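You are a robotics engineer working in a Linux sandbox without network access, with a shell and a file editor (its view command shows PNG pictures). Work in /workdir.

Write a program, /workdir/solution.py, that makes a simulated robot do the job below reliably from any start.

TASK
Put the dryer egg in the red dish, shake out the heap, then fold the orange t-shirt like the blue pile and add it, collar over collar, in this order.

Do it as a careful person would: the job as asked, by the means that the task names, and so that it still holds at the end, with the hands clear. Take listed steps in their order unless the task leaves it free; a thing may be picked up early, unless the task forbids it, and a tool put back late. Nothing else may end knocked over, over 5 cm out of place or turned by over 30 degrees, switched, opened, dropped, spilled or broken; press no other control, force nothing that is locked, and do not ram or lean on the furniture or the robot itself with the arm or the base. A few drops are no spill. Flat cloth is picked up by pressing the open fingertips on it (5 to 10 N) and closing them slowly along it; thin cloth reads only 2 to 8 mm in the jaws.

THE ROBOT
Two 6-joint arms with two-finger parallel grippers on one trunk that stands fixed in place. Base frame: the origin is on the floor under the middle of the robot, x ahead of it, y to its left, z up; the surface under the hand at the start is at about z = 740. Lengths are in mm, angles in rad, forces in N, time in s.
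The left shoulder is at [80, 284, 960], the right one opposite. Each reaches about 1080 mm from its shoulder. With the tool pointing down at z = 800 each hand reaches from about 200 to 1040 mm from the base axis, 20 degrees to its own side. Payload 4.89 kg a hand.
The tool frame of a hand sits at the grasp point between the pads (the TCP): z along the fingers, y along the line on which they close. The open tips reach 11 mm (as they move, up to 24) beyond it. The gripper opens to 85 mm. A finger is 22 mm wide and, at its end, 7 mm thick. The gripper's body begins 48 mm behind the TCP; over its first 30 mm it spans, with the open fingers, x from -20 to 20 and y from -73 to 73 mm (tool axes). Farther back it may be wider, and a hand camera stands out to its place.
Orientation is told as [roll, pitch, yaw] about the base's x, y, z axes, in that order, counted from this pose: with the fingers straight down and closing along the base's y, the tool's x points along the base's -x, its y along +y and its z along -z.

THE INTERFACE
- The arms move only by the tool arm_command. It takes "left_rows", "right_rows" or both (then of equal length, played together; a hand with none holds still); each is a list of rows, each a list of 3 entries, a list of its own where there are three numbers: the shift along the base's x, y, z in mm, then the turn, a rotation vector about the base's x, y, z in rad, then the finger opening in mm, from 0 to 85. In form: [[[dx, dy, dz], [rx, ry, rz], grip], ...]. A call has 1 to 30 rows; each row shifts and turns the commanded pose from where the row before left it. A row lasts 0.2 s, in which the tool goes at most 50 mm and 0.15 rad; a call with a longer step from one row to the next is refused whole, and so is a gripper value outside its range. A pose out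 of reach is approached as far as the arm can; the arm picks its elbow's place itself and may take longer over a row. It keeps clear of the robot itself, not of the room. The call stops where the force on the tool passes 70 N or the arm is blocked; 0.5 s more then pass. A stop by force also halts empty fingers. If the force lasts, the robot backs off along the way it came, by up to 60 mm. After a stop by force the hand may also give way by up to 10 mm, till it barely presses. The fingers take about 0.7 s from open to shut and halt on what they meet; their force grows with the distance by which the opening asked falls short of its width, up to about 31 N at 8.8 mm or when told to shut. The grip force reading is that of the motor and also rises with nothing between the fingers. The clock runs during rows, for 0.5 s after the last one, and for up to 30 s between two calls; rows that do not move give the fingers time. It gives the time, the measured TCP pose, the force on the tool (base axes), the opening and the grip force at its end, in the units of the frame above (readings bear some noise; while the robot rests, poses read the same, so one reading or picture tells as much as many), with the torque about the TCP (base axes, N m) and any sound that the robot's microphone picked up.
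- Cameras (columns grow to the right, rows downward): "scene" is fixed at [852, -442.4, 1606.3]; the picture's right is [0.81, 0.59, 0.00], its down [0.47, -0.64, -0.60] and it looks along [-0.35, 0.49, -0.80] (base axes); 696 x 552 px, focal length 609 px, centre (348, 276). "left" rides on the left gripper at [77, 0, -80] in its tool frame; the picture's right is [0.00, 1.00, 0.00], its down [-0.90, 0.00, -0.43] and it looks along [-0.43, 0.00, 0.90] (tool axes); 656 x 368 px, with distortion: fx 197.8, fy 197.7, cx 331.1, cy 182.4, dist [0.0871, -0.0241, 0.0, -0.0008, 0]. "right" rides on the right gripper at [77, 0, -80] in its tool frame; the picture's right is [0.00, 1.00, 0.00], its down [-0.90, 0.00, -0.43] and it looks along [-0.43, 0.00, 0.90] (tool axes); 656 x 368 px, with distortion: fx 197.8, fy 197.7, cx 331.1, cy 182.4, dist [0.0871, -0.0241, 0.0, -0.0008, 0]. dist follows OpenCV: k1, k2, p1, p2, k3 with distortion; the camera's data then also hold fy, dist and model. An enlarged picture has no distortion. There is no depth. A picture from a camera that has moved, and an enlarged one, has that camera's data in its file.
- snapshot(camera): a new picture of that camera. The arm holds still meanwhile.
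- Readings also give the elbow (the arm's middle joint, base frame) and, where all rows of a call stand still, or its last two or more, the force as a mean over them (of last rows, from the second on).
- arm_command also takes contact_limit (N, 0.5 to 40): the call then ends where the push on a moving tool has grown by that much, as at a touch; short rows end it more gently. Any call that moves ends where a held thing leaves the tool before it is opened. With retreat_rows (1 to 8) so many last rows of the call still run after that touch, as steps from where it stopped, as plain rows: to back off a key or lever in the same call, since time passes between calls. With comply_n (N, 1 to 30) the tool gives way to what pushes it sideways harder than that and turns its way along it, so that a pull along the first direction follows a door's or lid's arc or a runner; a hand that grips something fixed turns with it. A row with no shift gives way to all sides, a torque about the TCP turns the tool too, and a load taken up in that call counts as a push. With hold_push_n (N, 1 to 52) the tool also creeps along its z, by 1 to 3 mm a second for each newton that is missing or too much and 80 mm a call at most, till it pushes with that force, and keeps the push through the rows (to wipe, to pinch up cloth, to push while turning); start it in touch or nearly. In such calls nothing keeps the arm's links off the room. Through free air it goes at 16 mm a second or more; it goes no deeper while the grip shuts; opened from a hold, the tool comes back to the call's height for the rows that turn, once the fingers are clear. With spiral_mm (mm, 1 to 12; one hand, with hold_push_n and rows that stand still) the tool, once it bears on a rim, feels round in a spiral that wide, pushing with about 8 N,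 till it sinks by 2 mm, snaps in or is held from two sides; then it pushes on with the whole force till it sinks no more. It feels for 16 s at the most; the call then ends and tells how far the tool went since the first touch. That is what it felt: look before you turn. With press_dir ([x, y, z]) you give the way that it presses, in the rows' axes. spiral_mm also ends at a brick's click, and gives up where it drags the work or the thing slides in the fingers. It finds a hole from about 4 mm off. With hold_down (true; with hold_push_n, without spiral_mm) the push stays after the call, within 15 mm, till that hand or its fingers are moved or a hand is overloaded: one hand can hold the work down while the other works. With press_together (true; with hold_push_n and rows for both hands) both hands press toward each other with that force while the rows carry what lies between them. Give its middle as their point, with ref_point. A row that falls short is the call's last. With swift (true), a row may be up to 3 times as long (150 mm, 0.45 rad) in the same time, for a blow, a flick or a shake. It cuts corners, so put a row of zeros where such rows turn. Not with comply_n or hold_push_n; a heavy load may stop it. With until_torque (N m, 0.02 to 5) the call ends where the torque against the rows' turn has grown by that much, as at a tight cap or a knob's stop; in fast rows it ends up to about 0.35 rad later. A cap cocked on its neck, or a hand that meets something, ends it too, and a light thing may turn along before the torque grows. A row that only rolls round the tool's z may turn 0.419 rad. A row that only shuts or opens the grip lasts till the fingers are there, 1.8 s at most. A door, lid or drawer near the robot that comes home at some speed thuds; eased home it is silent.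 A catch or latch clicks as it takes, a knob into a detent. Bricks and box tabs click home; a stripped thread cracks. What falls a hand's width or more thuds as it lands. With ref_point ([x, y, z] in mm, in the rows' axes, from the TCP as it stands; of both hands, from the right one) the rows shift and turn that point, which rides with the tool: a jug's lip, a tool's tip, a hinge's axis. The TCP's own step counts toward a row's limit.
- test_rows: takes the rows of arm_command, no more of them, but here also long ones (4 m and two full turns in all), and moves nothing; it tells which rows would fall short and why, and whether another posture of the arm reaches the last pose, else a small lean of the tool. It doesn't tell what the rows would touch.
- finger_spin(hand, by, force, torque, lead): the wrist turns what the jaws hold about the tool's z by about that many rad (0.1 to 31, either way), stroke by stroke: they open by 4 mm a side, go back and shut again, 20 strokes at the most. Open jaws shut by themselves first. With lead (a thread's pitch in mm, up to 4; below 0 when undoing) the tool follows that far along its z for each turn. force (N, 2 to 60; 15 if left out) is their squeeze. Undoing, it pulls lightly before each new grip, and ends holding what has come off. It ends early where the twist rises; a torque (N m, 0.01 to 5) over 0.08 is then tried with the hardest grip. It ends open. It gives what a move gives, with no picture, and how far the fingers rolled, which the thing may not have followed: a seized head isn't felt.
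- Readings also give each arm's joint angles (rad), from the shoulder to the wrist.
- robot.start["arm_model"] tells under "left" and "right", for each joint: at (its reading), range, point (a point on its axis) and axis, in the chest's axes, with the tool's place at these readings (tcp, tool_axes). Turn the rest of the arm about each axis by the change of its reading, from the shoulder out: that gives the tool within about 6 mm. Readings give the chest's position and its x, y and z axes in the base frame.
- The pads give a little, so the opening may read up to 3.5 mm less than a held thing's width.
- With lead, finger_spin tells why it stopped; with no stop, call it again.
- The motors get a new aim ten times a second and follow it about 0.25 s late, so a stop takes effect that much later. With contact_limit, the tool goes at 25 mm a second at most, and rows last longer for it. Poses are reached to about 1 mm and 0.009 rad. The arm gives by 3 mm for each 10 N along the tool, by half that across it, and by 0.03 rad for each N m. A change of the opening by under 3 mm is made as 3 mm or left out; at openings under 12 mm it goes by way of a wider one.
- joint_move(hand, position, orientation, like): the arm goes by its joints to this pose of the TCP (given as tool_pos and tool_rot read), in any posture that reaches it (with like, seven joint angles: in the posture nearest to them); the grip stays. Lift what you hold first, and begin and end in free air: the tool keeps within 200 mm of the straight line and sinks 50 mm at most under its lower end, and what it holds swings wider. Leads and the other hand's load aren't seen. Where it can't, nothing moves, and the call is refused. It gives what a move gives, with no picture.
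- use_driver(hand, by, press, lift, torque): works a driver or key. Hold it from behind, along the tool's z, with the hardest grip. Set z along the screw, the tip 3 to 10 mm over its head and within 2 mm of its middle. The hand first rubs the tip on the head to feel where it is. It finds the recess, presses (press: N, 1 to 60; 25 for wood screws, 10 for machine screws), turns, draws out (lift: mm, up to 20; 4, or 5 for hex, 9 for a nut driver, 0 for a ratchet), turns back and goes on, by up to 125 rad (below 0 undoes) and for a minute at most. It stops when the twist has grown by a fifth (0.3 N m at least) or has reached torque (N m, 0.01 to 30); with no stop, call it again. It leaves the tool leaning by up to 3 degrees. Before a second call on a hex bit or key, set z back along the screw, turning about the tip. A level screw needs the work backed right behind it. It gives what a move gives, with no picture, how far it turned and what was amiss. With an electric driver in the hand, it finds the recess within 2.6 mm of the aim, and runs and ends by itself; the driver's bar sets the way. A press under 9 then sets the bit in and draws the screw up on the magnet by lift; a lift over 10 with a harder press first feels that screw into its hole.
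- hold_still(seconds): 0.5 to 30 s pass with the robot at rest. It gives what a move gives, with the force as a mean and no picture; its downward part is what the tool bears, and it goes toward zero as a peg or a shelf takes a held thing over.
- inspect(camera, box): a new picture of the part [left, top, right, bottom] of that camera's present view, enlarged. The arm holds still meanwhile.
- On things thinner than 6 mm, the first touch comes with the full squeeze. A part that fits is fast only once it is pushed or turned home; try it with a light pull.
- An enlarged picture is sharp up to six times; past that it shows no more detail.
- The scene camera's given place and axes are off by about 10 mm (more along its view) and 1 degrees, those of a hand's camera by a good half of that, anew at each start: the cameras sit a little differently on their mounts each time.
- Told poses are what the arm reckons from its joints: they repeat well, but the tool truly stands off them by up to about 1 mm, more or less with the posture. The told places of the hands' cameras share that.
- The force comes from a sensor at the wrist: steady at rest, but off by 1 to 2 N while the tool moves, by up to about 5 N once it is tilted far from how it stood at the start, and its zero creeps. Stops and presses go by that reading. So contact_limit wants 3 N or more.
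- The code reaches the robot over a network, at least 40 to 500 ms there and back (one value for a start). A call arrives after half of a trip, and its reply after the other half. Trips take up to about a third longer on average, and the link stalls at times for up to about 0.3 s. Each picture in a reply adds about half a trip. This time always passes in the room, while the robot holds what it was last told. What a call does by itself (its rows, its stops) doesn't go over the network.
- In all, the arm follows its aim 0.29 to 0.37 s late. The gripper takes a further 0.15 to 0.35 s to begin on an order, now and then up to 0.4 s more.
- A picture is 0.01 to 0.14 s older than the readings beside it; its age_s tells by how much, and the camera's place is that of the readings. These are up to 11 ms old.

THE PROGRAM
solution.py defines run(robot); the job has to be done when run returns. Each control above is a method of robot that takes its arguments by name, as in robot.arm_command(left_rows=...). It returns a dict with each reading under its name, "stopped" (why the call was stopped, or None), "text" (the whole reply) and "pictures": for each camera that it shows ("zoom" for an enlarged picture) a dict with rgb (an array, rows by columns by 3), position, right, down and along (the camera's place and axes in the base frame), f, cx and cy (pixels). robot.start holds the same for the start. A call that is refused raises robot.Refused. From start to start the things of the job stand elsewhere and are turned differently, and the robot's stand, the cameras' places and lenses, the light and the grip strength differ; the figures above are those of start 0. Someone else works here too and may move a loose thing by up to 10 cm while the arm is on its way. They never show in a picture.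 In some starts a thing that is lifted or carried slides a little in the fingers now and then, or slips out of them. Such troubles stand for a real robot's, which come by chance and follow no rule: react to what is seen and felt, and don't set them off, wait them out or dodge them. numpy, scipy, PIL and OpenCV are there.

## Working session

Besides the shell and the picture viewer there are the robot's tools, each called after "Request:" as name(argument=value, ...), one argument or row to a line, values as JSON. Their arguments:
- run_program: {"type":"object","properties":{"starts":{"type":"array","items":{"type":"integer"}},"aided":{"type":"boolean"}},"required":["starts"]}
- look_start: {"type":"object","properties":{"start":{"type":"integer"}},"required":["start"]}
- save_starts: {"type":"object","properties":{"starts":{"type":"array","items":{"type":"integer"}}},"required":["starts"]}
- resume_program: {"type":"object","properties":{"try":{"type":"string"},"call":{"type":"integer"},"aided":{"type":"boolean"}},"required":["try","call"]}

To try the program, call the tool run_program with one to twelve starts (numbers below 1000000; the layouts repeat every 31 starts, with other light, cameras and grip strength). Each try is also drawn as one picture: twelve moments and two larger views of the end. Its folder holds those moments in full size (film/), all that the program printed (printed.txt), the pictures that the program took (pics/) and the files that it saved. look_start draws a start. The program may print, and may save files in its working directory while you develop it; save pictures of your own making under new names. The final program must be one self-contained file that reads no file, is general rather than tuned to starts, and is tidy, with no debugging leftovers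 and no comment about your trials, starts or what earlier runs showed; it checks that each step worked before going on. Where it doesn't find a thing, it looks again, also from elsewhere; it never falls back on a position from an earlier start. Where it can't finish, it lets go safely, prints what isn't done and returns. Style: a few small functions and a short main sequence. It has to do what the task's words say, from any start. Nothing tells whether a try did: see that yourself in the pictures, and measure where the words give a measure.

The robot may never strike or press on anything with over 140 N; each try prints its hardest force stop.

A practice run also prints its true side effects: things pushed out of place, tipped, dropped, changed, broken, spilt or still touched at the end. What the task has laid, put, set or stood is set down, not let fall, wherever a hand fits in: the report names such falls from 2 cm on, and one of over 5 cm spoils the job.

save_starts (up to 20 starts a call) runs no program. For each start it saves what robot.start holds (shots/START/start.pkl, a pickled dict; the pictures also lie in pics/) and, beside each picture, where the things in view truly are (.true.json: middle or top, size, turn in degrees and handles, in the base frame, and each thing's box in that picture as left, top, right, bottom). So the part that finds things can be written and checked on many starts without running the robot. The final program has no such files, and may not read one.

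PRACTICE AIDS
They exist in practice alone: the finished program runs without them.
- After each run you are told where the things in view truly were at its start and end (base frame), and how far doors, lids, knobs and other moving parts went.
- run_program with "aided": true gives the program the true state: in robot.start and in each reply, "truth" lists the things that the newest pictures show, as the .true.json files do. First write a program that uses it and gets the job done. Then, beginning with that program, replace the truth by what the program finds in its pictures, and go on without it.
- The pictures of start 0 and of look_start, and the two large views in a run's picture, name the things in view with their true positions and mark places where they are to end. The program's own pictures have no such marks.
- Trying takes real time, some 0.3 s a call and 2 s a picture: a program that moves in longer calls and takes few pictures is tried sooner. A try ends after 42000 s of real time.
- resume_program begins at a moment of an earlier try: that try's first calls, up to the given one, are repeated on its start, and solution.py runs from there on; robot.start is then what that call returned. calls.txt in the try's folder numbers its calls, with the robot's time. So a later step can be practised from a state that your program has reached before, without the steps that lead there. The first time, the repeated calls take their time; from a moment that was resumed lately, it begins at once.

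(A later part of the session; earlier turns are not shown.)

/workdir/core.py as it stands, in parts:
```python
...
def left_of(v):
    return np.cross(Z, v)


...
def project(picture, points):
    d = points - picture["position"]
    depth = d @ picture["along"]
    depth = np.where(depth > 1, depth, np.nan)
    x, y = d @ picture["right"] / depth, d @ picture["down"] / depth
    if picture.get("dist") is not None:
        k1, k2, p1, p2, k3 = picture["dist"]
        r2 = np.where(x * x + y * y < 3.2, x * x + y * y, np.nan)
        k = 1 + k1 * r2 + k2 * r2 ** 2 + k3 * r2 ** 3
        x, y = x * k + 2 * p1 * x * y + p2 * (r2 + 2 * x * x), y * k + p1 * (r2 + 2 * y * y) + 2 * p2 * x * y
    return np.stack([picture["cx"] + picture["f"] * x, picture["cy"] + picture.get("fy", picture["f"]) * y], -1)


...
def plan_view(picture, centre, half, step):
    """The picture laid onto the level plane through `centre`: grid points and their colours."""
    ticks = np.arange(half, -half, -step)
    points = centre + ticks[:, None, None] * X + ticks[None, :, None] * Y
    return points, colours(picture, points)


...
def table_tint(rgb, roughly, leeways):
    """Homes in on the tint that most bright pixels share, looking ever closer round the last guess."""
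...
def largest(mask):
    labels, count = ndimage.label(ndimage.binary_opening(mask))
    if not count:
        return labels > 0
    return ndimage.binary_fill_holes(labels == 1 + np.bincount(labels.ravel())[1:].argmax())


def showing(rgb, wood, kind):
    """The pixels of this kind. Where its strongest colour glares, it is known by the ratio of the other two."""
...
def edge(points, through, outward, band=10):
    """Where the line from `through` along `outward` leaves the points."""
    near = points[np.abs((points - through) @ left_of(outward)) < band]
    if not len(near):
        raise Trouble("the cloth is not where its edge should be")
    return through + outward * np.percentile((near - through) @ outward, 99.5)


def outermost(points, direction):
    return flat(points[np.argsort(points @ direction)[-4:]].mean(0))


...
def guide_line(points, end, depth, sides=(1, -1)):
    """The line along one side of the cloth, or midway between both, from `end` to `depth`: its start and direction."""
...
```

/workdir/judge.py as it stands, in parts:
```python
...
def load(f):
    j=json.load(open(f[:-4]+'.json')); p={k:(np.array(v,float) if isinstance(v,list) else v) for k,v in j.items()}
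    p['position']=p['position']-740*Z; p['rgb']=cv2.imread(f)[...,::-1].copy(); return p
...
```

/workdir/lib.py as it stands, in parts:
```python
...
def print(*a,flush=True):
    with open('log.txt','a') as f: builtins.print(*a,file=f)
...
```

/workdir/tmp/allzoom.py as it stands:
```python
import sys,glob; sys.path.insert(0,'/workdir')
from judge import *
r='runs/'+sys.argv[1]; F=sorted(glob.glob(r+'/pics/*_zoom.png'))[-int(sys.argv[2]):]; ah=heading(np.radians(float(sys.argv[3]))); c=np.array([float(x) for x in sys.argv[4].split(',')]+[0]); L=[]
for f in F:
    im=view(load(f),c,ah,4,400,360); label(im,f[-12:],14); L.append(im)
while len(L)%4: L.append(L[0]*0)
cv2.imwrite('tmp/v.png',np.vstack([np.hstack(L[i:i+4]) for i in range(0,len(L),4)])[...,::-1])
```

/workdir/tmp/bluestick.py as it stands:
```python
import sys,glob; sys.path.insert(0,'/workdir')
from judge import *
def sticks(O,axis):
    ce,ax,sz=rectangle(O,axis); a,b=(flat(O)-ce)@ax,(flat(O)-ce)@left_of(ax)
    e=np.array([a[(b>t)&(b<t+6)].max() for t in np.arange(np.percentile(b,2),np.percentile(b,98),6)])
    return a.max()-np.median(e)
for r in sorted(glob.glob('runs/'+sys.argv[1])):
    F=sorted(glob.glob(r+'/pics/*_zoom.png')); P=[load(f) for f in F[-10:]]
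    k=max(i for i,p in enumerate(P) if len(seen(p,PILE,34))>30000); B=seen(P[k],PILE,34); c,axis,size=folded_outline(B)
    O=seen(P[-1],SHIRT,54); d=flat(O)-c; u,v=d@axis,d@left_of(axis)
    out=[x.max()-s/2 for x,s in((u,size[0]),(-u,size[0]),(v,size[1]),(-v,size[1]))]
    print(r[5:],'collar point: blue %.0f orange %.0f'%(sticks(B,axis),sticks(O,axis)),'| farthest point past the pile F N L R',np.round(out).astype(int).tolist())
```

Request:
run_program(
  starts=[619,623,624,625,626,627,628,629,630,631,632,633],
)

```text
start 619: the program ran to its end; ended at 285 s after 150 calls; force stops 0; side effects: none; picture: runs/088_start619/film.png
truly, at the start (base frame, mm): dryer egg middle [562.0, -223.0, 761.0], turned 135.0 degrees; egg dish top [588.0, -420.0, 745.0], turned -96.0 degrees; orange t-shirt middle [807.0, 209.0, 770.0], its own corners (two of the hem, then the upper outer ends) [[773.0, 205.0, 748.0], [797.0, 193.0, 741.0], [846.0, 113.0, 741.0], [800.0, 313.0, 742.0]], the middle of its top edge [853.0, 217.0, 742.0], 21% lying open; red dish middle [588.0, -420.0, 755.0], turned -96.0 degrees; folded blue t-shirt middle [806.0, -415.0, 771.0], turned -77.0 degrees; folded blue t-shirt middle [805.0, -406.0, 750.0], turned -79.0 degrees
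truly, at the end (base frame, mm): dryer egg middle [589.0, -422.0, 766.0], turned 116.0 degrees; egg dish top [588.0, -420.0, 745.0], turned -96.0 degrees; orange t-shirt middle [793.0, -415.0, 796.0], its own corners (two of the hem, then the upper outer ends) [[879.0, -380.0, 791.0], [877.0, -417.0, 792.0], [820.0, -354.0, 790.0], [813.0, -456.0, 795.0]], the middle of its top edge [894.0, -381.0, 785.0], 24% lying open; red dish middle [588.0, -420.0, 755.0], turned -96.0 degrees

start 623: the program ran to its end; ended at 337 s after 143 calls; force stops 0; side effects: none; picture: runs/088_start623/film.png
truly, at the start (base frame, mm): dryer egg middle [341.0, -550.0, 761.0], turned 143.0 degrees; egg dish top [319.0, -754.0, 745.0], turned -91.0 degrees; orange t-shirt middle [510.0, -157.0, 771.0], its own corners (two of the hem, then the upper outer ends) [[482.0, -175.0, 748.0], [508.0, -176.0, 741.0], [586.0, -228.0, 741.0], [462.0, -66.0, 742.0]], the middle of its top edge [549.0, -131.0, 742.0], 21% lying open; red dish middle [319.0, -754.0, 755.0], turned -91.0 degrees; folded blue t-shirt middle [551.0, -780.0, 771.0], turned -92.0 degrees; folded blue t-shirt middle [549.0, -779.0, 750.0], turned -95.0 degrees
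truly, at the end (base frame, mm): dryer egg middle [317.0, -746.0, 766.0], turned 120.0 degrees; egg dish top [319.0, -754.0, 745.0], turned -91.0 degrees; orange t-shirt middle [540.0, -778.0, 796.0], its own corners (two of the hem, then the upper outer ends) [[637.0, -771.0, 790.0], [623.0, -811.0, 790.0], [571.0, -724.0, 792.0], [557.0, -819.0, 794.0]], the middle of its top edge [648.0, -770.0, 794.0], 24% lying open; red dish middle [319.0, -754.0, 755.0], turned -91.0 degrees; folded blue t-shirt middle [551.0, -780.0, 771.0], turned -92.0 degrees; folded blue t-shirt middle [549.0, -779.0, 750.0], turned -95.0 degrees

start 624: the program ran to its end; ended at 288 s after 143 calls; force stops 0; side effects: none; picture: runs/088_start624/film.png
truly, at the start (base frame, mm): dryer egg middle [304.0, -554.0, 761.0], turned 175.0 degrees; egg dish top [281.0, -708.0, 745.0], turned -93.0 degrees; orange t-shirt middle [483.0, -94.0, 770.0], its own corners (two of the hem, then the upper outer ends) [[451.0, -106.0, 748.0], [477.0, -112.0, 741.0], [542.0, -179.0, 741.0], [454.0, 6.0, 742.0]], the middle of its top edge [526.0, -76.0, 742.0], 22% lying open; red dish middle [281.0, -708.0, 755.0], turned -93.0 degrees; folded blue t-shirt middle [521.0, -728.0, 771.0], turned -109.0 degrees
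truly, at the end (base frame, mm): dryer egg middle [280.0, -704.0, 766.0], turned -151.0 degrees; egg dish top [281.0, -708.0, 745.0], turned -93.0 degrees; orange t-shirt middle [509.0, -720.0, 795.0], its own corners (two of the hem, then the upper outer ends) [[621.0, -730.0, 793.0], [586.0, -777.0, 793.0], [549.0, -670.0, 791.0], [506.0, -761.0, 795.0]], the middle of its top edge [606.0, -734.0, 790.0], 25% lying open; red dish middle [281.0, -708.0, 755.0], turned -93.0 degrees; folded blue t-shirt middle [521.0, -728.0, 771.0], turned -109.0 degrees; folded blue t-shirt middle [519.0, -722.0, 750.0], turned -112.0 degrees

start 625: the program ran to its end; ended at 339 s after 178 calls; force stops 0; side effects: none; picture: runs/088_start625/film.png
truly, at the start (base frame, mm): dryer egg middle [609.0, -81.0, 761.0], turned 166.0 degrees; egg dish top [583.0, -245.0, 745.0], turned -79.0 degrees; orange t-shirt middle [683.0, 395.0, 771.0], its own corners (two of the hem, then the upper outer ends) [[654.0, 378.0, 748.0], [680.0, 376.0, 741.0], [755.0, 319.0, 741.0], [640.0, 489.0, 742.0]], the middle of its top edge [724.0, 419.0, 742.0], 21% lying open; red dish middle [583.0, -245.0, 755.0], turned -79.0 degrees; folded blue t-shirt middle [797.0, -241.0, 771.0], turned -90.0 degrees; folded blue t-shirt middle [795.0, -239.0, 750.0], turned -92.0 degrees
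truly, at the end (base frame, mm): dryer egg middle [582.0, -242.0, 766.0], turned 133.0 degrees; egg dish top [583.0, -245.0, 745.0], turned -79.0 degrees; orange t-shirt middle [785.0, -229.0, 797.0], its own corners (two of the hem, then the upper outer ends) [[888.0, -211.0, 790.0], [880.0, -236.0, 794.0], [785.0, -174.0, 793.0], [833.0, -194.0, 794.0]], the middle of its top edge [883.0, -236.0, 797.0], 24% lying open
spread: the collar is pleated or tucked under

start 626: the program ran to its end; ended at 328 s after 141 calls; force stops 0; side effects: none; picture: runs/088_start626/film.png
truly, at the start (base frame, mm): dryer egg middle [611.0, -150.0, 761.0], turned -177.0 degrees; egg dish top [585.0, -338.0, 745.0], turned -80.0 degrees; orange t-shirt middle [802.0, 353.0, 770.0], its own corners (two of the hem, then the upper outer ends) [[768.0, 348.0, 748.0], [792.0, 336.0, 741.0], [842.0, 257.0, 741.0], [794.0, 456.0, 742.0]], the middle of its top edge [848.0, 361.0, 742.0], 21% lying open; red dish middle [585.0, -338.0, 755.0], turned -80.0 degrees; folded blue t-shirt middle [819.0, -314.0, 771.0], turned -101.0 degrees; folded blue t-shirt middle [818.0, -314.0, 750.0], turned -103.0 degrees
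truly, at the end (base frame, mm): dryer egg middle [581.0, -338.0, 766.0], turned -136.0 degrees; egg dish top [585.0, -338.0, 745.0], turned -80.0 degrees; orange t-shirt middle [810.0, -308.0, 795.0], its own corners (two of the hem, then the upper outer ends) [[914.0, -308.0, 799.0], [890.0, -352.0, 791.0], [862.0, -259.0, 792.0], [807.0, -346.0, 794.0]], the middle of its top edge [909.0, -322.0, 797.0], 25% lying open

start 627: the program ran to its end; ended at 291 s after 144 calls; force stops 0; side effects: none; picture: runs/088_start627/film.png
truly, at the start (base frame, mm): dryer egg middle [480.0, 7.0, 761.0], turned 177.0 degrees; egg dish top [435.0, -191.0, 745.0], turned -89.0 degrees; orange t-shirt middle [646.0, 492.0, 770.0], its own corners (two of the hem, then the upper outer ends) [[613.0, 484.0, 748.0], [638.0, 475.0, 741.0], [696.0, 401.0, 741.0], [628.0, 594.0, 742.0]], the middle of its top edge [691.0, 505.0, 742.0], 21% lying open; folded blue t-shirt middle [644.0, -194.0, 771.0], turned -90.0 degrees; folded blue t-shirt middle [642.0, -192.0, 750.0], turned -93.0 degrees; red dish middle [435.0, -191.0, 755.0], turned -89.0 degrees
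truly, at the end (base frame, mm): dryer egg middle [432.0, -192.0, 766.0], turned -138.0 degrees; egg dish top [435.0, -191.0, 745.0], turned -89.0 degrees; orange t-shirt middle [630.0, -192.0, 797.0], its own corners (two of the hem, then the upper outer ends) [[740.0, -174.0, 791.0], [716.0, -197.0, 796.0], [646.0, -136.0, 790.0], [638.0, -229.0, 794.0]], the middle of its top edge [731.0, -193.0, 791.0], 23% lying open

start 628: the program ran to its end; ended at 269 s after 145 calls; force stops 0; side effects: none; picture: runs/088_start628/film.png
truly, at the start (base frame, mm): dryer egg middle [589.0, -144.0, 761.0], turned -167.0 degrees; egg dish top [600.0, -318.0, 745.0], turned -91.0 degrees; orange t-shirt middle [712.0, 365.0, 771.0], its own corners (two of the hem, then the upper outer ends) [[682.0, 350.0, 748.0], [708.0, 347.0, 741.0], [781.0, 287.0, 741.0], [673.0, 461.0, 742.0]], the middle of its top edge [753.0, 388.0, 742.0], 22% lying open; red dish middle [600.0, -318.0, 755.0], turned -91.0 degrees; folded blue t-shirt middle [822.0, -296.0, 771.0], turned -109.0 degrees
truly, at the end (base frame, mm): dryer egg middle [601.0, -315.0, 766.0], turned -147.0 degrees; egg dish top [600.0, -318.0, 745.0], turned -91.0 degrees; orange t-shirt middle [815.0, -294.0, 796.0], its own corners (two of the hem, then the upper outer ends) [[915.0, -312.0, 791.0], [883.0, -335.0, 790.0], [863.0, -254.0, 790.0], [802.0, -309.0, 796.0]], the middle of its top edge [914.0, -327.0, 791.0], 24% lying open

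start 629: the program ran to its end; ended at 299 s after 149 calls; force stops 0; side effects: none; picture: runs/088_start629/film.png
truly, at the start (base frame, mm): dryer egg middle [553.0, -192.0, 761.0], turned 171.0 degrees; egg dish top [540.0, -390.0, 745.0], turned -98.0 degrees; orange t-shirt middle [675.0, 221.0, 770.0], its own corners (two of the hem, then the upper outer ends) [[642.0, 214.0, 748.0], [666.0, 204.0, 741.0], [720.0, 127.0, 741.0], [662.0, 324.0, 742.0]], the middle of its top edge [721.0, 232.0, 742.0], 22% lying open; folded blue t-shirt middle [749.0, -407.0, 771.0], turned -93.0 degrees; folded blue t-shirt middle [747.0, -407.0, 750.0], turned -96.0 degrees; red dish middle [540.0, -390.0, 755.0], turned -98.0 degrees
truly, at the end (base frame, mm): dryer egg middle [549.0, -388.0, 766.0], turned -150.0 degrees; egg dish top [540.0, -390.0, 745.0], turned -98.0 degrees; orange t-shirt middle [736.0, -402.0, 796.0], its own corners (two of the hem, then the upper outer ends) [[834.0, -376.0, 794.0], [817.0, -423.0, 792.0], [736.0, -363.0, 790.0], [750.0, -455.0, 795.0]], the middle of its top edge [839.0, -411.0, 783.0], 23% lying open; red dish middle [540.0, -390.0, 755.0], turned -98.0 degrees

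start 630: the program ran to its end; ended at 308 s after 143 calls; force stops 0; side effects: none; picture: runs/088_start630/film.png
truly, at the start (base frame, mm): dryer egg middle [485.0, -125.0, 761.0], turned 151.0 degrees; egg dish top [507.0, -287.0, 745.0], turned -87.0 degrees; orange t-shirt middle [612.0, 286.0, 771.0], its own corners (two of the hem, then the upper outer ends) [[580.0, 276.0, 748.0], [605.0, 268.0, 741.0], [667.0, 198.0, 741.0], [588.0, 387.0, 742.0]], the middle of its top edge [656.0, 302.0, 742.0], 21% lying open; red dish middle [507.0, -287.0, 755.0], turned -87.0 degrees; folded blue t-shirt middle [723.0, -285.0, 771.0], turned -83.0 degrees; folded blue t-shirt middle [724.0, -278.0, 750.0], turned -86.0 degrees
truly, at the end (base frame, mm): dryer egg middle [507.0, -283.0, 766.0], turned 127.0 degrees; egg dish top [507.0, -287.0, 745.0], turned -87.0 degrees; orange t-shirt middle [708.0, -282.0, 797.0], its own corners (two of the hem, then the upper outer ends) [[811.0, -247.0, 797.0], [809.0, -291.0, 789.0], [694.0, -238.0, 790.0], [718.0, -319.0, 794.0]], the middle of its top edge [805.0, -264.0, 794.0], 24% lying open

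start 631: the program ran to its end; ended at 327 s after 175 calls; force stops 0; side effects: none; picture: runs/088_start631/film.png
truly, at the start (base frame, mm): dryer egg middle [419.0, -83.0, 761.0], turned 163.0 degrees; egg dish top [442.0, -302.0, 745.0], turned -77.0 degrees; orange t-shirt middle [575.0, 263.0, 770.0], its own corners (two of the hem, then the upper outer ends) [[542.0, 265.0, 748.0], [562.0, 249.0, 741.0], [594.0, 161.0, 741.0], [591.0, 365.0, 742.0]], the middle of its top edge [622.0, 261.0, 742.0], 21% lying open; folded blue t-shirt middle [667.0, -305.0, 771.0], turned -78.0 degrees; folded blue t-shirt middle [666.0, -296.0, 750.0], turned -81.0 degrees; red dish middle [442.0, -302.0, 755.0], turned -77.0 degrees
truly, at the end (base frame, mm): dryer egg middle [444.0, -302.0, 766.0], turned 141.0 degrees; egg dish top [442.0, -302.0, 745.0], turned -77.0 degrees; orange t-shirt middle [654.0, -304.0, 796.0], its own corners (two of the hem, then the upper outer ends) [[744.0, -265.0, 790.0], [748.0, -323.0, 786.0], [646.0, -273.0, 790.0], [694.0, -252.0, 796.0]], the middle of its top edge [750.0, -276.0, 794.0], 24% lying open; red dish middle [442.0, -302.0, 755.0], turned -77.0 degrees
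spread: the collar is pleated or tucked under

start 632: the program ran to its end; ended at 339 s after 178 calls; force stops 0; side effects: none; picture: runs/088_start632/film.png
truly, at the start (base frame, mm): dryer egg middle [414.0, -89.0, 761.0], turned 178.0 degrees; egg dish top [431.0, -332.0, 745.0], turned -74.0 degrees; orange t-shirt middle [550.0, 349.0, 770.0], its own corners (two of the hem, then the upper outer ends) [[516.0, 344.0, 748.0], [540.0, 332.0, 741.0], [591.0, 254.0, 741.0], [541.0, 452.0, 742.0]], the middle of its top edge [596.0, 358.0, 742.0], 21% lying open; folded blue t-shirt middle [668.0, -313.0, 771.0], turned -91.0 degrees; folded blue t-shirt middle [666.0, -312.0, 750.0], turned -94.0 degrees; red dish middle [431.0, -332.0, 755.0], turned -74.0 degrees
truly, at the end (base frame, mm): dryer egg middle [440.0, -334.0, 766.0], turned 141.0 degrees; egg dish top [431.0, -332.0, 745.0], turned -74.0 degrees; orange t-shirt middle [656.0, -309.0, 796.0], its own corners (two of the hem, then the upper outer ends) [[750.0, -288.0, 791.0], [742.0, -330.0, 791.0], [647.0, -287.0, 793.0], [695.0, -285.0, 790.0]], the middle of its top edge [761.0, -312.0, 783.0], 24% lying open; red dish middle [431.0, -332.0, 755.0], turned -74.0 degrees
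spread: the collar is pleated or tucked under

start 633: the program ran to its end; ended at 293 s after 141 calls; force stops 0; side effects: none; picture: runs/088_start633/film.png
truly, at the start (base frame, mm): dryer egg middle [477.0, -44.0, 761.0], turned -162.0 degrees; egg dish top [489.0, -225.0, 745.0], turned -100.0 degrees; orange t-shirt middle [635.0, 402.0, 771.0], its own corners (two of the hem, then the upper outer ends) [[605.0, 387.0, 748.0], [632.0, 384.0, 741.0], [705.0, 325.0, 741.0], [594.0, 498.0, 742.0]], the middle of its top edge [676.0, 425.0, 742.0], 22% lying open; red dish middle [489.0, -225.0, 755.0], turned -100.0 degrees; folded blue t-shirt middle [712.0, -222.0, 771.0], turned -83.0 degrees; folded blue t-shirt middle [712.0, -214.0, 750.0], turned -85.0 degrees
truly, at the end (base frame, mm): dryer egg middle [484.0, -223.0, 766.0], turned -157.0 degrees; egg dish top [489.0, -225.0, 745.0], turned -100.0 degrees; orange t-shirt middle [696.0, -223.0, 797.0], its own corners (two of the hem, then the upper outer ends) [[795.0, -198.0, 799.0], [795.0, -242.0, 786.0], [677.0, -179.0, 796.0], [702.0, -247.0, 792.0]], the middle of its top edge [795.0, -216.0, 791.0], 24% lying open
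```

```bash
cd /workdir && python judge.py '088_*' 300 6 b; python tmp/bluestick.py '088_*'
```

```text
088_start619 pile 221x180 -2x+0 -1d fill 0.90 F-3 N-6 L+1 R-3 stick [11, 2, 1, 6] 
088_start623 pile 222x181 -3x+6 +2d fill 0.88 F-3 N-7 L-2 R+2 stick [11, 1, 3, 6] 
088_start624 pile 219x179 -9x+11 +3d fill 0.89 F-10 N-4 L+7 R+0 stick [6, 1, 3, 5] 
088_start625 pile 213x173 -10x-1 +3d fill 0.90 F-7 N-5 L+7 R-12 stick [10, 3, 1, 2] spread: the collar is pleated or tucked under
088_start626 pile 224x183 -6x+3 -3d fill 0.88 F-6 N-12 L+3 R+1 stick [14, 3, 1, 2] 
088_start627 pile 220x178 -9x-8 -1d fill 0.93 F-7 N-7 L-5 R-5 stick [6, 2, 3, 3] 
088_start628 pile 227x185 -4x-8 -6d fill 0.91 F-3 N-11 L-3 R+2 stick [12, 1, 1, 2] 
088_start629 pile 216x176 -9x-7 +0d fill 0.91 F-8 N-7 L+0 R-10 stick [9, 2, 2, 1] 
088_start630 pile 224x182 -10x-3 +2d fill 0.91 F-10 N-2 L+2 R-9 stick [4, 2, 2, 5] 
088_start631 pile 215x175 -0x+9 +2d fill 0.86 F-3 N-1 L+3 R+2 stick [14, 5, 3, 3] spread: the collar is pleated or tucked under
088_start632 pile 221x179 -5x-3 +2d fill 0.91 F-3 N-5 L+3 R-9 stick [11, 2, 2, 2] spread: the collar is pleated or tucked under
088_start633 pile 224x182 -11x-3 +3d fill 0.90 F-10 N-5 L-4 R-3 stick [11, 3, 1, 4] 
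088_start619 collar point: blue 9 orange 12 | farthest point past the pile F N L R [2, -5, 2, -1]
088_start623 collar point: blue 9 orange 12 | farthest point past the pile F N L R [2, -5, 1, 6]
088_start624 collar point: blue 8 orange 8 | farthest point past the pile F N L R [-5, -3, 10, 3]
088_start625 collar point: blue 9 orange 10 | farthest point past the pile F N L R [0, -3, 8, -9]
088_start626 collar point: blue 9 orange 15 | farthest point past the pile F N L R [0, -10, 4, 5]
088_start627 collar point: blue 9 orange 7 | farthest point past the pile F N L R [-5, -6, -2, -2]
088_start628 collar point: blue 9 orange 12 | farthest point past the pile F N L R [3, -10, 1, 6]
088_start629 collar point: blue 9 orange 9 | farthest point past the pile F N L R [-4, -5, 2, -8]
088_start630 collar point: blue 8 orange 4 | farthest point past the pile F N L R [-7, 0, 5, -7]
088_start631 collar point: blue 9 orange 16 | farthest point past the pile F N L R [2, 2, 6, 4]
088_start632 collar point: blue 9 orange 11 | farthest point past the pile F N L R [2, -3, 5, -7]
088_start633 collar point: blue 10 orange 11 | farthest point past the pile F N L R [-3, -3, -2, -1]
```

View /workdir/tmp/v.png

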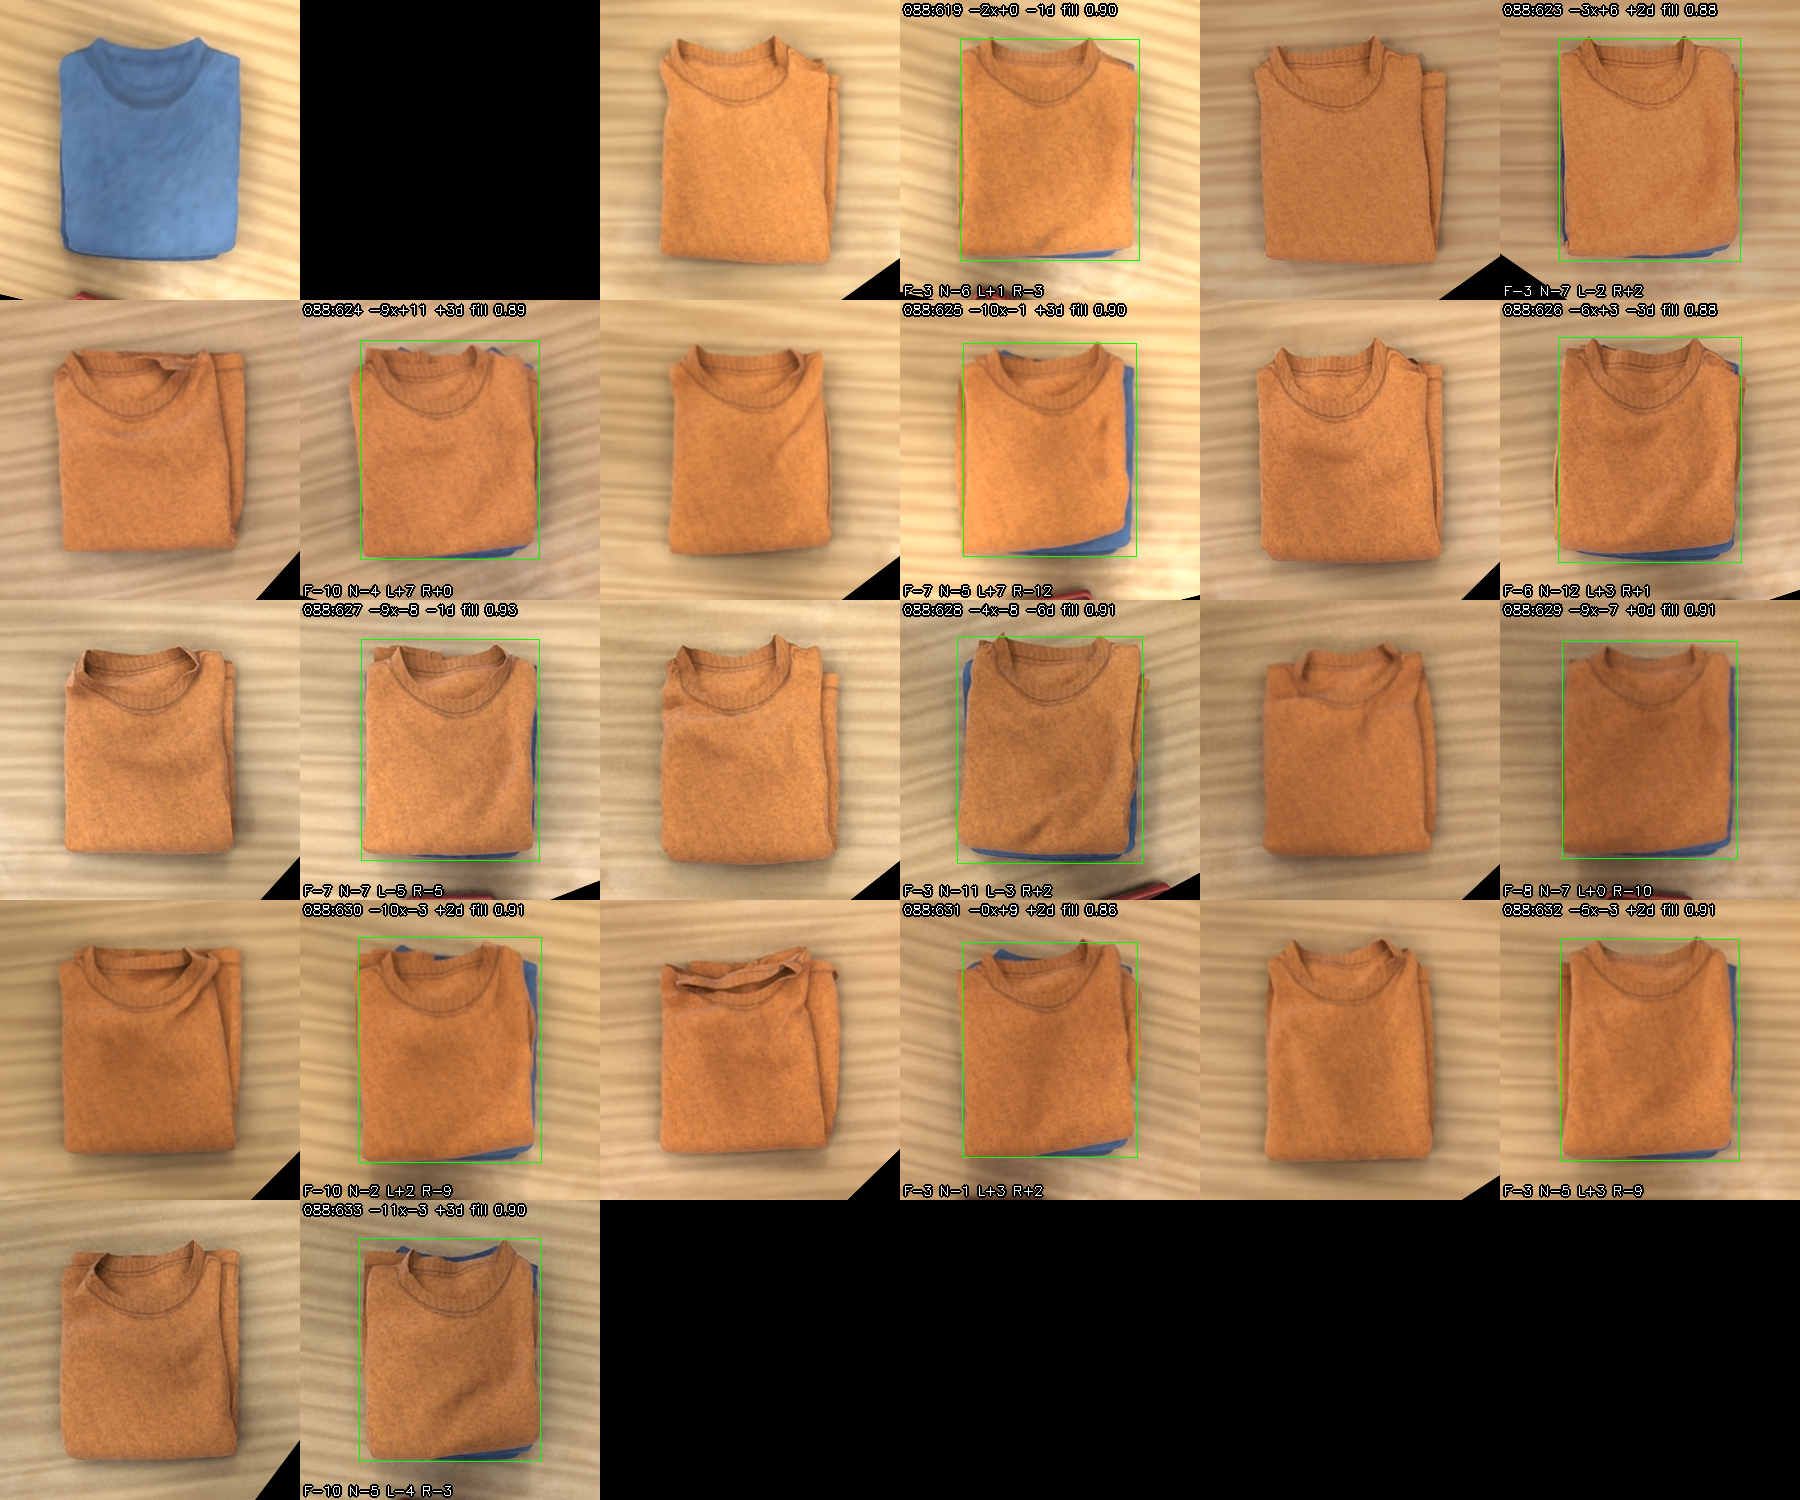

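```bash
cd /workdir && cat > tmp/replay619.py <<'E'
import sys; sys.path.insert(0,'/workdir')
import numpy as np, judge, solution as S
def cloth(n):
    p=judge.load(f'runs/087_start619/pics/{n}_zoom.png')
    if p['position'][2]>900: p=dict(p,position=p['position']-740*S.Z)
    pts,rgb=S.plan_view(p,np.array([720,0,4.]),420,1.5)
    wood=S.table_tint(rgb,S.WOOD_TINT,np.geomspace(.25,.04,8))
    return pts[S.largest(S.ndimage.binary_closing(S.showing(rgb,wood,S.SHIRT),iterations=2))]
hem,axis=S.guide_line(cloth('167'),S.X,360,[1]); W=180
crease=hem-(W-20)*S.left_of(axis); out=-S.left_of(axis)
for n in ('169','187','199'):
    c=cloth(n); cuff=S.outermost(c[(crease-c)@axis>200],out)
    P=S.edge(c,crease-18*axis,out),S.edge(c,cuff+24*axis,out,5)
    print(n,[(round((p-crease)@out),round((p-S.edge(c,p,-out))@out)) for p in P],
      'old rule folds',sum((p-crease)@out>25 for p in P),
      'new rule folds',sum((p-crease)@out>25 and (p-S.edge(c,p,-out))@out>W+5 for p in P))
E
python tmp/replay619.py
```

```text
169 [(88, 240), (117, 276)] old rule folds 2 new rule folds 2
187 [(28, 146), (10, 162)] old rule folds 1 new rule folds 0
199 [(35, 143), (17, 164)] old rule folds 1 new rule folds 0
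```

Request:
run_program(
  starts=[714,634,635,636,637,638,639,640,641,642,643,644],
)

```text
start 714: the program ran to its end; ended at 281 s after 141 calls; force stops 0; side effects: none; picture: runs/089_start714/film.png
truly, at the start (base frame, mm): dryer egg middle [747.0, -166.0, 761.0], turned -124.0 degrees; egg dish top [890.0, -288.0, 745.0], turned -38.0 degrees; orange t-shirt middle [533.0, 276.0, 771.0], its own corners (two of the hem, then the upper outer ends) [[523.0, 244.0, 748.0], [544.0, 260.0, 741.0], [637.0, 271.0, 741.0], [437.0, 315.0, 742.0]], the middle of its top edge [545.0, 321.0, 742.0], 22% lying open; red dish middle [890.0, -288.0, 755.0], turned -38.0 degrees
truly, at the end (base frame, mm): dryer egg middle [887.0, -290.0, 766.0], turned -93.0 degrees; egg dish top [890.0, -288.0, 745.0], turned -38.0 degrees; orange t-shirt middle [1062.0, -154.0, 795.0], its own corners (two of the hem, then the upper outer ends) [[1123.0, -71.0, 791.0], [1157.0, -127.0, 790.0], [1037.0, -102.0, 790.0], [1104.0, -183.0, 795.0]], the middle of its top edge [1150.0, -95.0, 787.0], 25% lying open

start 634: the program ran to its end; ended at 280 s after 142 calls; force stops 0; side effects: none; picture: runs/089_start634/film.png
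truly, at the start (base frame, mm): dryer egg middle [413.0, -97.0, 761.0], turned -168.0 degrees; egg dish top [382.0, -339.0, 745.0], turned -79.0 degrees; orange t-shirt middle [525.0, 356.0, 771.0], its own corners (two of the hem, then the upper outer ends) [[500.0, 333.0, 748.0], [527.0, 337.0, 741.0], [612.0, 298.0, 741.0], [463.0, 438.0, 742.0]], the middle of its top edge [560.0, 388.0, 742.0], 21% lying open; folded blue t-shirt middle [609.0, -322.0, 771.0], turned -100.0 degrees; folded blue t-shirt middle [607.0, -323.0, 750.0], turned -102.0 degrees; red dish middle [382.0, -339.0, 755.0], turned -79.0 degrees
truly, at the end (base frame, mm): dryer egg middle [383.0, -340.0, 766.0], turned -129.0 degrees; egg dish top [382.0, -339.0, 745.0], turned -79.0 degrees; orange t-shirt middle [593.0, -321.0, 797.0], its own corners (two of the hem, then the upper outer ends) [[697.0, -313.0, 793.0], [688.0, -358.0, 795.0], [581.0, -276.0, 794.0], [591.0, -346.0, 796.0]], the middle of its top edge [690.0, -358.0, 799.0], 24% lying open; red dish middle [382.0, -339.0, 755.0], turned -79.0 degrees

start 635: the program ran to its end; ended at 351 s after 188 calls; force stops 0; side effects: none; picture: runs/089_start635/film.png
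truly, at the start (base frame, mm): dryer egg middle [484.0, -159.0, 761.0], turned -177.0 degrees; egg dish top [453.0, -368.0, 745.0], turned -91.0 degrees; orange t-shirt middle [650.0, 326.0, 770.0], its own corners (two of the hem, then the upper outer ends) [[616.0, 323.0, 748.0], [639.0, 310.0, 741.0], [685.0, 228.0, 741.0], [648.0, 430.0, 742.0]], the middle of its top edge [696.0, 332.0, 742.0], 21% lying open; folded blue t-shirt middle [673.0, -361.0, 771.0], turned -73.0 degrees; folded blue t-shirt middle [671.0, -353.0, 750.0], turned -76.0 degrees; red dish middle [453.0, -368.0, 755.0], turned -91.0 degrees
truly, at the end (base frame, mm): dryer egg middle [457.0, -368.0, 766.0], turned -139.0 degrees; egg dish top [453.0, -368.0, 745.0], turned -91.0 degrees; orange t-shirt middle [695.0, -49.0, 758.0], its own corners (two of the hem, then the upper outer ends) [[750.0, -16.0, 751.0], [790.0, -106.0, 749.0], [707.0, -48.0, 753.0], [705.0, 95.0, 756.0]], the middle of its top edge [731.0, -112.0, 791.0], 26% lying open; red dish middle [453.0, -368.0, 755.0], turned -91.0 degrees
spread: the collar is pleated or tucked under
check_fold: the shirt is not folded to the pile's size
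check_fold: the shirt is not folded to the pile's size
check_fold: the shirt is not folded to the pile's size
check_fold: the shirt is not folded to the pile's size
Not done: fold the t-shirt; add it to the pile

start 636: the program ran to its end; ended at 317 s after 145 calls; force stops 0; side effects: none; picture: runs/089_start636/film.png
truly, at the start (base frame, mm): dryer egg middle [556.0, -88.0, 761.0], turned 172.0 degrees; egg dish top [619.0, -312.0, 745.0], turned -87.0 degrees; orange t-shirt middle [802.0, 325.0, 770.0], its own corners (two of the hem, then the upper outer ends) [[769.0, 318.0, 748.0], [793.0, 308.0, 741.0], [848.0, 232.0, 741.0], [788.0, 428.0, 742.0]], the middle of its top edge [847.0, 336.0, 742.0], 21% lying open; red dish middle [619.0, -312.0, 755.0], turned -87.0 degrees; folded blue t-shirt middle [825.0, -322.0, 771.0], turned -87.0 degrees
truly, at the end (base frame, mm): dryer egg middle [624.0, -311.0, 766.0], turned 134.0 degrees; egg dish top [619.0, -312.0, 745.0], turned -87.0 degrees; orange t-shirt middle [814.0, -319.0, 797.0], its own corners (two of the hem, then the upper outer ends) [[911.0, -300.0, 790.0], [910.0, -336.0, 793.0], [828.0, -254.0, 791.0], [830.0, -352.0, 794.0]], the middle of its top edge [918.0, -324.0, 791.0], 23% lying open

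start 637: the program ran to its end; ended at 260 s after 142 calls; force stops 0; side effects: none; picture: runs/089_start637/film.png
truly, at the start (base frame, mm): dryer egg middle [576.0, -86.0, 761.0], turned 155.0 degrees; egg dish top [595.0, -330.0, 745.0], turned -85.0 degrees; orange t-shirt middle [705.0, 393.0, 771.0], its own corners (two of the hem, then the upper outer ends) [[675.0, 378.0, 748.0], [701.0, 375.0, 741.0], [774.0, 316.0, 741.0], [665.0, 489.0, 742.0]], the middle of its top edge [746.0, 416.0, 742.0], 21% lying open; red dish middle [595.0, -330.0, 755.0], turned -85.0 degrees; folded blue t-shirt middle [820.0, -335.0, 771.0], turned -99.0 degrees; folded blue t-shirt middle [818.0, -337.0, 750.0], turned -102.0 degrees
truly, at the end (base frame, mm): dryer egg middle [596.0, -328.0, 766.0], turned 131.0 degrees; egg dish top [595.0, -330.0, 745.0], turned -85.0 degrees; orange t-shirt middle [810.0, -329.0, 796.0], its own corners (two of the hem, then the upper outer ends) [[915.0, -320.0, 790.0], [884.0, -349.0, 790.0], [853.0, -285.0, 791.0], [810.0, -376.0, 794.0]], the middle of its top edge [916.0, -339.0, 787.0], 24% lying open

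start 638: the program ran to its end; ended at 261 s after 147 calls; force stops 0; side effects: none; picture: runs/089_start638/film.png
truly, at the start (base frame, mm): dryer egg middle [308.0, -200.0, 761.0], turned -176.0 degrees; egg dish top [362.0, -381.0, 745.0], turned -86.0 degrees; orange t-shirt middle [475.0, 325.0, 771.0], its own corners (two of the hem, then the upper outer ends) [[451.0, 301.0, 748.0], [477.0, 306.0, 741.0], [564.0, 270.0, 741.0], [410.0, 405.0, 742.0]], the middle of its top edge [509.0, 358.0, 742.0], 22% lying open; folded blue t-shirt middle [577.0, -372.0, 771.0], turned -101.0 degrees; folded blue t-shirt middle [575.0, -373.0, 750.0], turned -104.0 degrees; red dish middle [362.0, -381.0, 755.0], turned -86.0 degrees
truly, at the end (base frame, mm): dryer egg middle [358.0, -378.0, 766.0], turned -140.0 degrees; egg dish top [362.0, -381.0, 745.0], turned -86.0 degrees; orange t-shirt middle [565.0, -362.0, 795.0], its own corners (two of the hem, then the upper outer ends) [[660.0, -365.0, 791.0], [651.0, -410.0, 791.0], [571.0, -298.0, 790.0], [555.0, -397.0, 795.0]], the middle of its top edge [662.0, -394.0, 792.0], 25% lying open; red dish middle [362.0, -381.0, 755.0], turned -86.0 degrees; folded blue t-shirt middle [577.0, -372.0, 771.0], turned -101.0 degrees

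start 639: the program ran to its end; ended at 321 s after 182 calls; force stops 0; side effects: none; picture: runs/089_start639/film.png
truly, at the start (base frame, mm): dryer egg middle [479.0, -169.0, 761.0], turned 167.0 degrees; egg dish top [443.0, -345.0, 745.0], turned -97.0 degrees; orange t-shirt middle [636.0, 341.0, 771.0], its own corners (two of the hem, then the upper outer ends) [[606.0, 327.0, 748.0], [632.0, 323.0, 741.0], [703.0, 261.0, 741.0], [599.0, 438.0, 742.0]], the middle of its top edge [678.0, 363.0, 742.0], 22% lying open; folded blue t-shirt middle [662.0, -342.0, 771.0], turned -104.0 degrees; red dish middle [443.0, -345.0, 755.0], turned -97.0 degrees; folded blue t-shirt middle [660.0, -340.0, 750.0], turned -107.0 degrees
truly, at the end (base frame, mm): dryer egg middle [446.0, -342.0, 766.0], turned -152.0 degrees; egg dish top [443.0, -345.0, 745.0], turned -97.0 degrees; orange t-shirt middle [651.0, -334.0, 797.0], its own corners (two of the hem, then the upper outer ends) [[743.0, -348.0, 792.0], [721.0, -380.0, 789.0], [674.0, -291.0, 790.0], [692.0, -284.0, 791.0]], the middle of its top edge [745.0, -361.0, 789.0], 24% lying open; red dish middle [443.0, -345.0, 755.0], turned -97.0 degrees
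spread: the collar is pleated or tucked under

start 640: the program ran to its end; ended at 284 s after 140 calls; force stops 0; side effects: none; picture: runs/089_start640/film.png
truly, at the start (base frame, mm): dryer egg middle [461.0, -55.0, 761.0], turned 166.0 degrees; egg dish top [490.0, -281.0, 745.0], turned -84.0 degrees; orange t-shirt middle [696.0, 413.0, 771.0], its own corners (two of the hem, then the upper outer ends) [[664.0, 401.0, 748.0], [690.0, 395.0, 741.0], [756.0, 328.0, 741.0], [667.0, 513.0, 742.0]], the middle of its top edge [740.0, 431.0, 742.0], 21% lying open; folded blue t-shirt middle [704.0, -270.0, 771.0], turned -87.0 degrees; folded blue t-shirt middle [703.0, -266.0, 750.0], turned -90.0 degrees; red dish middle [490.0, -281.0, 755.0], turned -84.0 degrees
truly, at the end (base frame, mm): dryer egg middle [492.0, -279.0, 766.0], turned 135.0 degrees; egg dish top [490.0, -281.0, 745.0], turned -84.0 degrees; orange t-shirt middle [690.0, -282.0, 795.0], its own corners (two of the hem, then the upper outer ends) [[787.0, -244.0, 791.0], [776.0, -287.0, 793.0], [708.0, -216.0, 795.0], [704.0, -318.0, 794.0]], the middle of its top edge [796.0, -272.0, 789.0], 25% lying open

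start 641: the program ran to its end; ended at 267 s after 145 calls; force stops 0; side effects: none; picture: runs/089_start641/film.png
truly, at the start (base frame, mm): dryer egg middle [444.0, -198.0, 761.0], turned 180.0 degrees; egg dish top [432.0, -337.0, 745.0], turned -101.0 degrees; orange t-shirt middle [659.0, 303.0, 771.0], its own corners (two of the hem, then the upper outer ends) [[629.0, 288.0, 748.0], [656.0, 285.0, 741.0], [729.0, 226.0, 741.0], [619.0, 399.0, 742.0]], the middle of its top edge [700.0, 326.0, 742.0], 21% lying open; folded blue t-shirt middle [666.0, -356.0, 771.0], turned -97.0 degrees; folded blue t-shirt middle [664.0, -359.0, 750.0], turned -100.0 degrees; red dish middle [432.0, -337.0, 755.0], turned -101.0 degrees
truly, at the end (base frame, mm): dryer egg middle [433.0, -335.0, 766.0], turned -153.0 degrees; egg dish top [432.0, -337.0, 745.0], turned -101.0 degrees; orange t-shirt middle [652.0, -347.0, 796.0], its own corners (two of the hem, then the upper outer ends) [[740.0, -335.0, 800.0], [740.0, -378.0, 791.0], [680.0, -289.0, 791.0], [649.0, -369.0, 793.0]], the middle of its top edge [754.0, -361.0, 789.0], 24% lying open; red dish middle [432.0, -337.0, 755.0], turned -101.0 degrees

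start 642: the program ran to its end; ended at 268 s after 143 calls; force stops 0; side effects: none; picture: runs/089_start642/film.png
truly, at the start (base frame, mm): dryer egg middle [394.0, -102.0, 761.0], turned 161.0 degrees; egg dish top [388.0, -282.0, 745.0], turned -79.0 degrees; orange t-shirt middle [523.0, 337.0, 770.0], its own corners (two of the hem, then the upper outer ends) [[490.0, 335.0, 748.0], [512.0, 321.0, 741.0], [555.0, 238.0, 741.0], [526.0, 441.0, 742.0]], the middle of its top edge [570.0, 341.0, 742.0], 22% lying open; folded blue t-shirt middle [617.0, -315.0, 771.0], turned -74.0 degrees; folded blue t-shirt middle [616.0, -306.0, 750.0], turned -77.0 degrees; red dish middle [388.0, -282.0, 755.0], turned -79.0 degrees
truly, at the end (base frame, mm): dryer egg middle [389.0, -279.0, 766.0], turned 135.0 degrees; egg dish top [388.0, -282.0, 745.0], turned -79.0 degrees; orange t-shirt middle [603.0, -319.0, 796.0], its own corners (two of the hem, then the upper outer ends) [[696.0, -259.0, 791.0], [702.0, -325.0, 786.0], [576.0, -280.0, 797.0], [616.0, -347.0, 799.0]], the middle of its top edge [702.0, -302.0, 787.0], 25% lying open; red dish middle [388.0, -282.0, 755.0], turned -79.0 degrees

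start 643: the program ran to its end; ended at 308 s after 143 calls; force stops 0; side effects: none; picture: runs/089_start643/film.png
truly, at the start (base frame, mm): dryer egg middle [419.0, -21.0, 761.0], turned 165.0 degrees; egg dish top [426.0, -204.0, 745.0], turned -96.0 degrees; orange t-shirt middle [655.0, 466.0, 771.0], its own corners (two of the hem, then the upper outer ends) [[622.0, 456.0, 748.0], [648.0, 449.0, 741.0], [709.0, 378.0, 741.0], [632.0, 567.0, 742.0]], the middle of its top edge [699.0, 482.0, 742.0], 21% lying open; folded blue t-shirt middle [669.0, -215.0, 771.0], turned -101.0 degrees; folded blue t-shirt middle [667.0, -215.0, 750.0], turned -104.0 degrees; red dish middle [426.0, -204.0, 755.0], turned -96.0 degrees
truly, at the end (base frame, mm): dryer egg middle [422.0, -197.0, 766.0], turned 115.0 degrees; egg dish top [426.0, -204.0, 745.0], turned -96.0 degrees; orange t-shirt middle [659.0, -208.0, 795.0], its own corners (two of the hem, then the upper outer ends) [[764.0, -195.0, 791.0], [738.0, -260.0, 790.0], [681.0, -171.0, 790.0], [660.0, -235.0, 800.0]], the middle of its top edge [763.0, -229.0, 785.0], 25% lying open

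start 644: the program ran to its end; ended at 339 s after 179 calls; force stops 0; side effects: none; picture: runs/089_start644/film.png
truly, at the start (base frame, mm): dryer egg middle [421.0, -286.0, 761.0], turned 170.0 degrees; egg dish top [463.0, -440.0, 745.0], turned -86.0 degrees; orange t-shirt middle [642.0, 183.0, 770.0], its own corners (two of the hem, then the upper outer ends) [[609.0, 179.0, 748.0], [633.0, 167.0, 741.0], [681.0, 87.0, 741.0], [637.0, 287.0, 742.0]], the middle of its top edge [689.0, 191.0, 742.0], 22% lying open; folded blue t-shirt middle [665.0, -482.0, 771.0], turned -89.0 degrees; red dish middle [463.0, -440.0, 755.0], turned -86.0 degrees; folded blue t-shirt middle [663.0, -479.0, 750.0], turned -91.0 degrees
truly, at the end (base frame, mm): dryer egg middle [469.0, -438.0, 766.0], turned 133.0 degrees; egg dish top [463.0, -440.0, 745.0], turned -86.0 degrees; orange t-shirt middle [652.0, -479.0, 796.0], its own corners (two of the hem, then the upper outer ends) [[750.0, -457.0, 796.0], [736.0, -501.0, 794.0], [655.0, -423.0, 789.0], [689.0, -427.0, 791.0]], the middle of its top edge [754.0, -471.0, 800.0], 25% lying open; red dish middle [463.0, -440.0, 755.0], turned -86.0 degrees
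spread: the collar is pleated or tucked under
```

```bash
cd /workdir && python tmp/allzoom.py 089_start635 16 0 600,50 && cp tmp/v.png tmp/v635.png; ls runs/089_start635/pics | grep png | tail -20 | tr '\n' ' '; ls runs/089_start635/film; tail -45 runs/089_start635/calls.txt; python judge.py '089_*' 300 6 b; python tmp/bluestick.py '089_*'
```

```text
087_zoom.png 089_zoom.png 100_zoom.png 112_zoom.png 119_zoom.png 121_zoom.png 123_zoom.png 137_zoom.png 149_zoom.png 151_zoom.png 165_zoom.png 167_zoom.png 169_zoom.png 183_zoom.png 185_zoom.png 192_right.png 199_zoom.png 205_zoom.png 212_zoom.png 218_zoom.png 00_0s.png
01_17s.png
02_44s.png
03_63s.png
04_84s.png
05_112s.png
06_133s.png
07_179s.png
08_211s.png
09_248s.png
10_313s.png
11_351s.png
144 281.4 s arm_command
145 284.5 s arm_command
146 286.4 s arm_command
147 288.2 s arm_command
148 289.5 s arm_command
149 295.0 s arm_command
150 295.1 s inspect
151 296.7 s arm_command
152 296.9 s inspect
153 300.7 s arm_command
154 302.2 s arm_command
155 303.5 s arm_command
156 305.9 s arm_command
157 307.1 s arm_command
158 309.8 s arm_command
159 310.0 s snapshot
160 312.6 s arm_command
161 314.3 s arm_command
162 316.0 s arm_command
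163 317.2 s arm_command
164 321.6 s arm_command
165 321.8 s inspect
166 323.7 s arm_command
167 325.0 s arm_command
168 326.1 s arm_command
169 327.3 s arm_command
170 328.7 s arm_command
171 328.9 s inspect
172 330.2 s arm_command
173 331.5 s arm_command
174 332.6 s arm_command
175 333.8 s arm_command
176 335.2 s arm_command
177 335.4 s inspect
178 336.7 s arm_command
179 338.0 s arm_command
180 339.1 s arm_command
181 340.4 s arm_command
182 341.7 s arm_command
183 341.9 s inspect
184 343.3 s arm_command
185 344.6 s arm_command
186 345.7 s arm_command
187 347.0 s arm_command
188 350.9 s arm_command
089_start634 pile 220x179 -14x+4 -1d fill 0.91 F-14 N-9 L-1 R+1 stick [11, 2, 1, 4] 
089_start634 collar point: blue 8 orange 10 | farthest point past the pile F N L R [-8, -7, 1, 5]Traceback (most recent call last):
  File "/workdir/judge.py", line 18, in <module>
    k=max(i for i,p in enumerate(P) if len(seen(p,PILE,34))>30000); B=seen(P[k],PILE,34); c,axis,size=folded_outline(B); left=left_of(axis)
ValueError: max() iterable argument is empty
Traceback (most recent call last):
  File "/workdir/tmp/bluestick.py", line 9, in <module>
    k=max(i for i,p in enumerate(P) if len(seen(p,PILE,34))>30000); B=seen(P[k],PILE,34); c,axis,size=folded_outline(B)
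ValueError: max() iterable argument is empty
```

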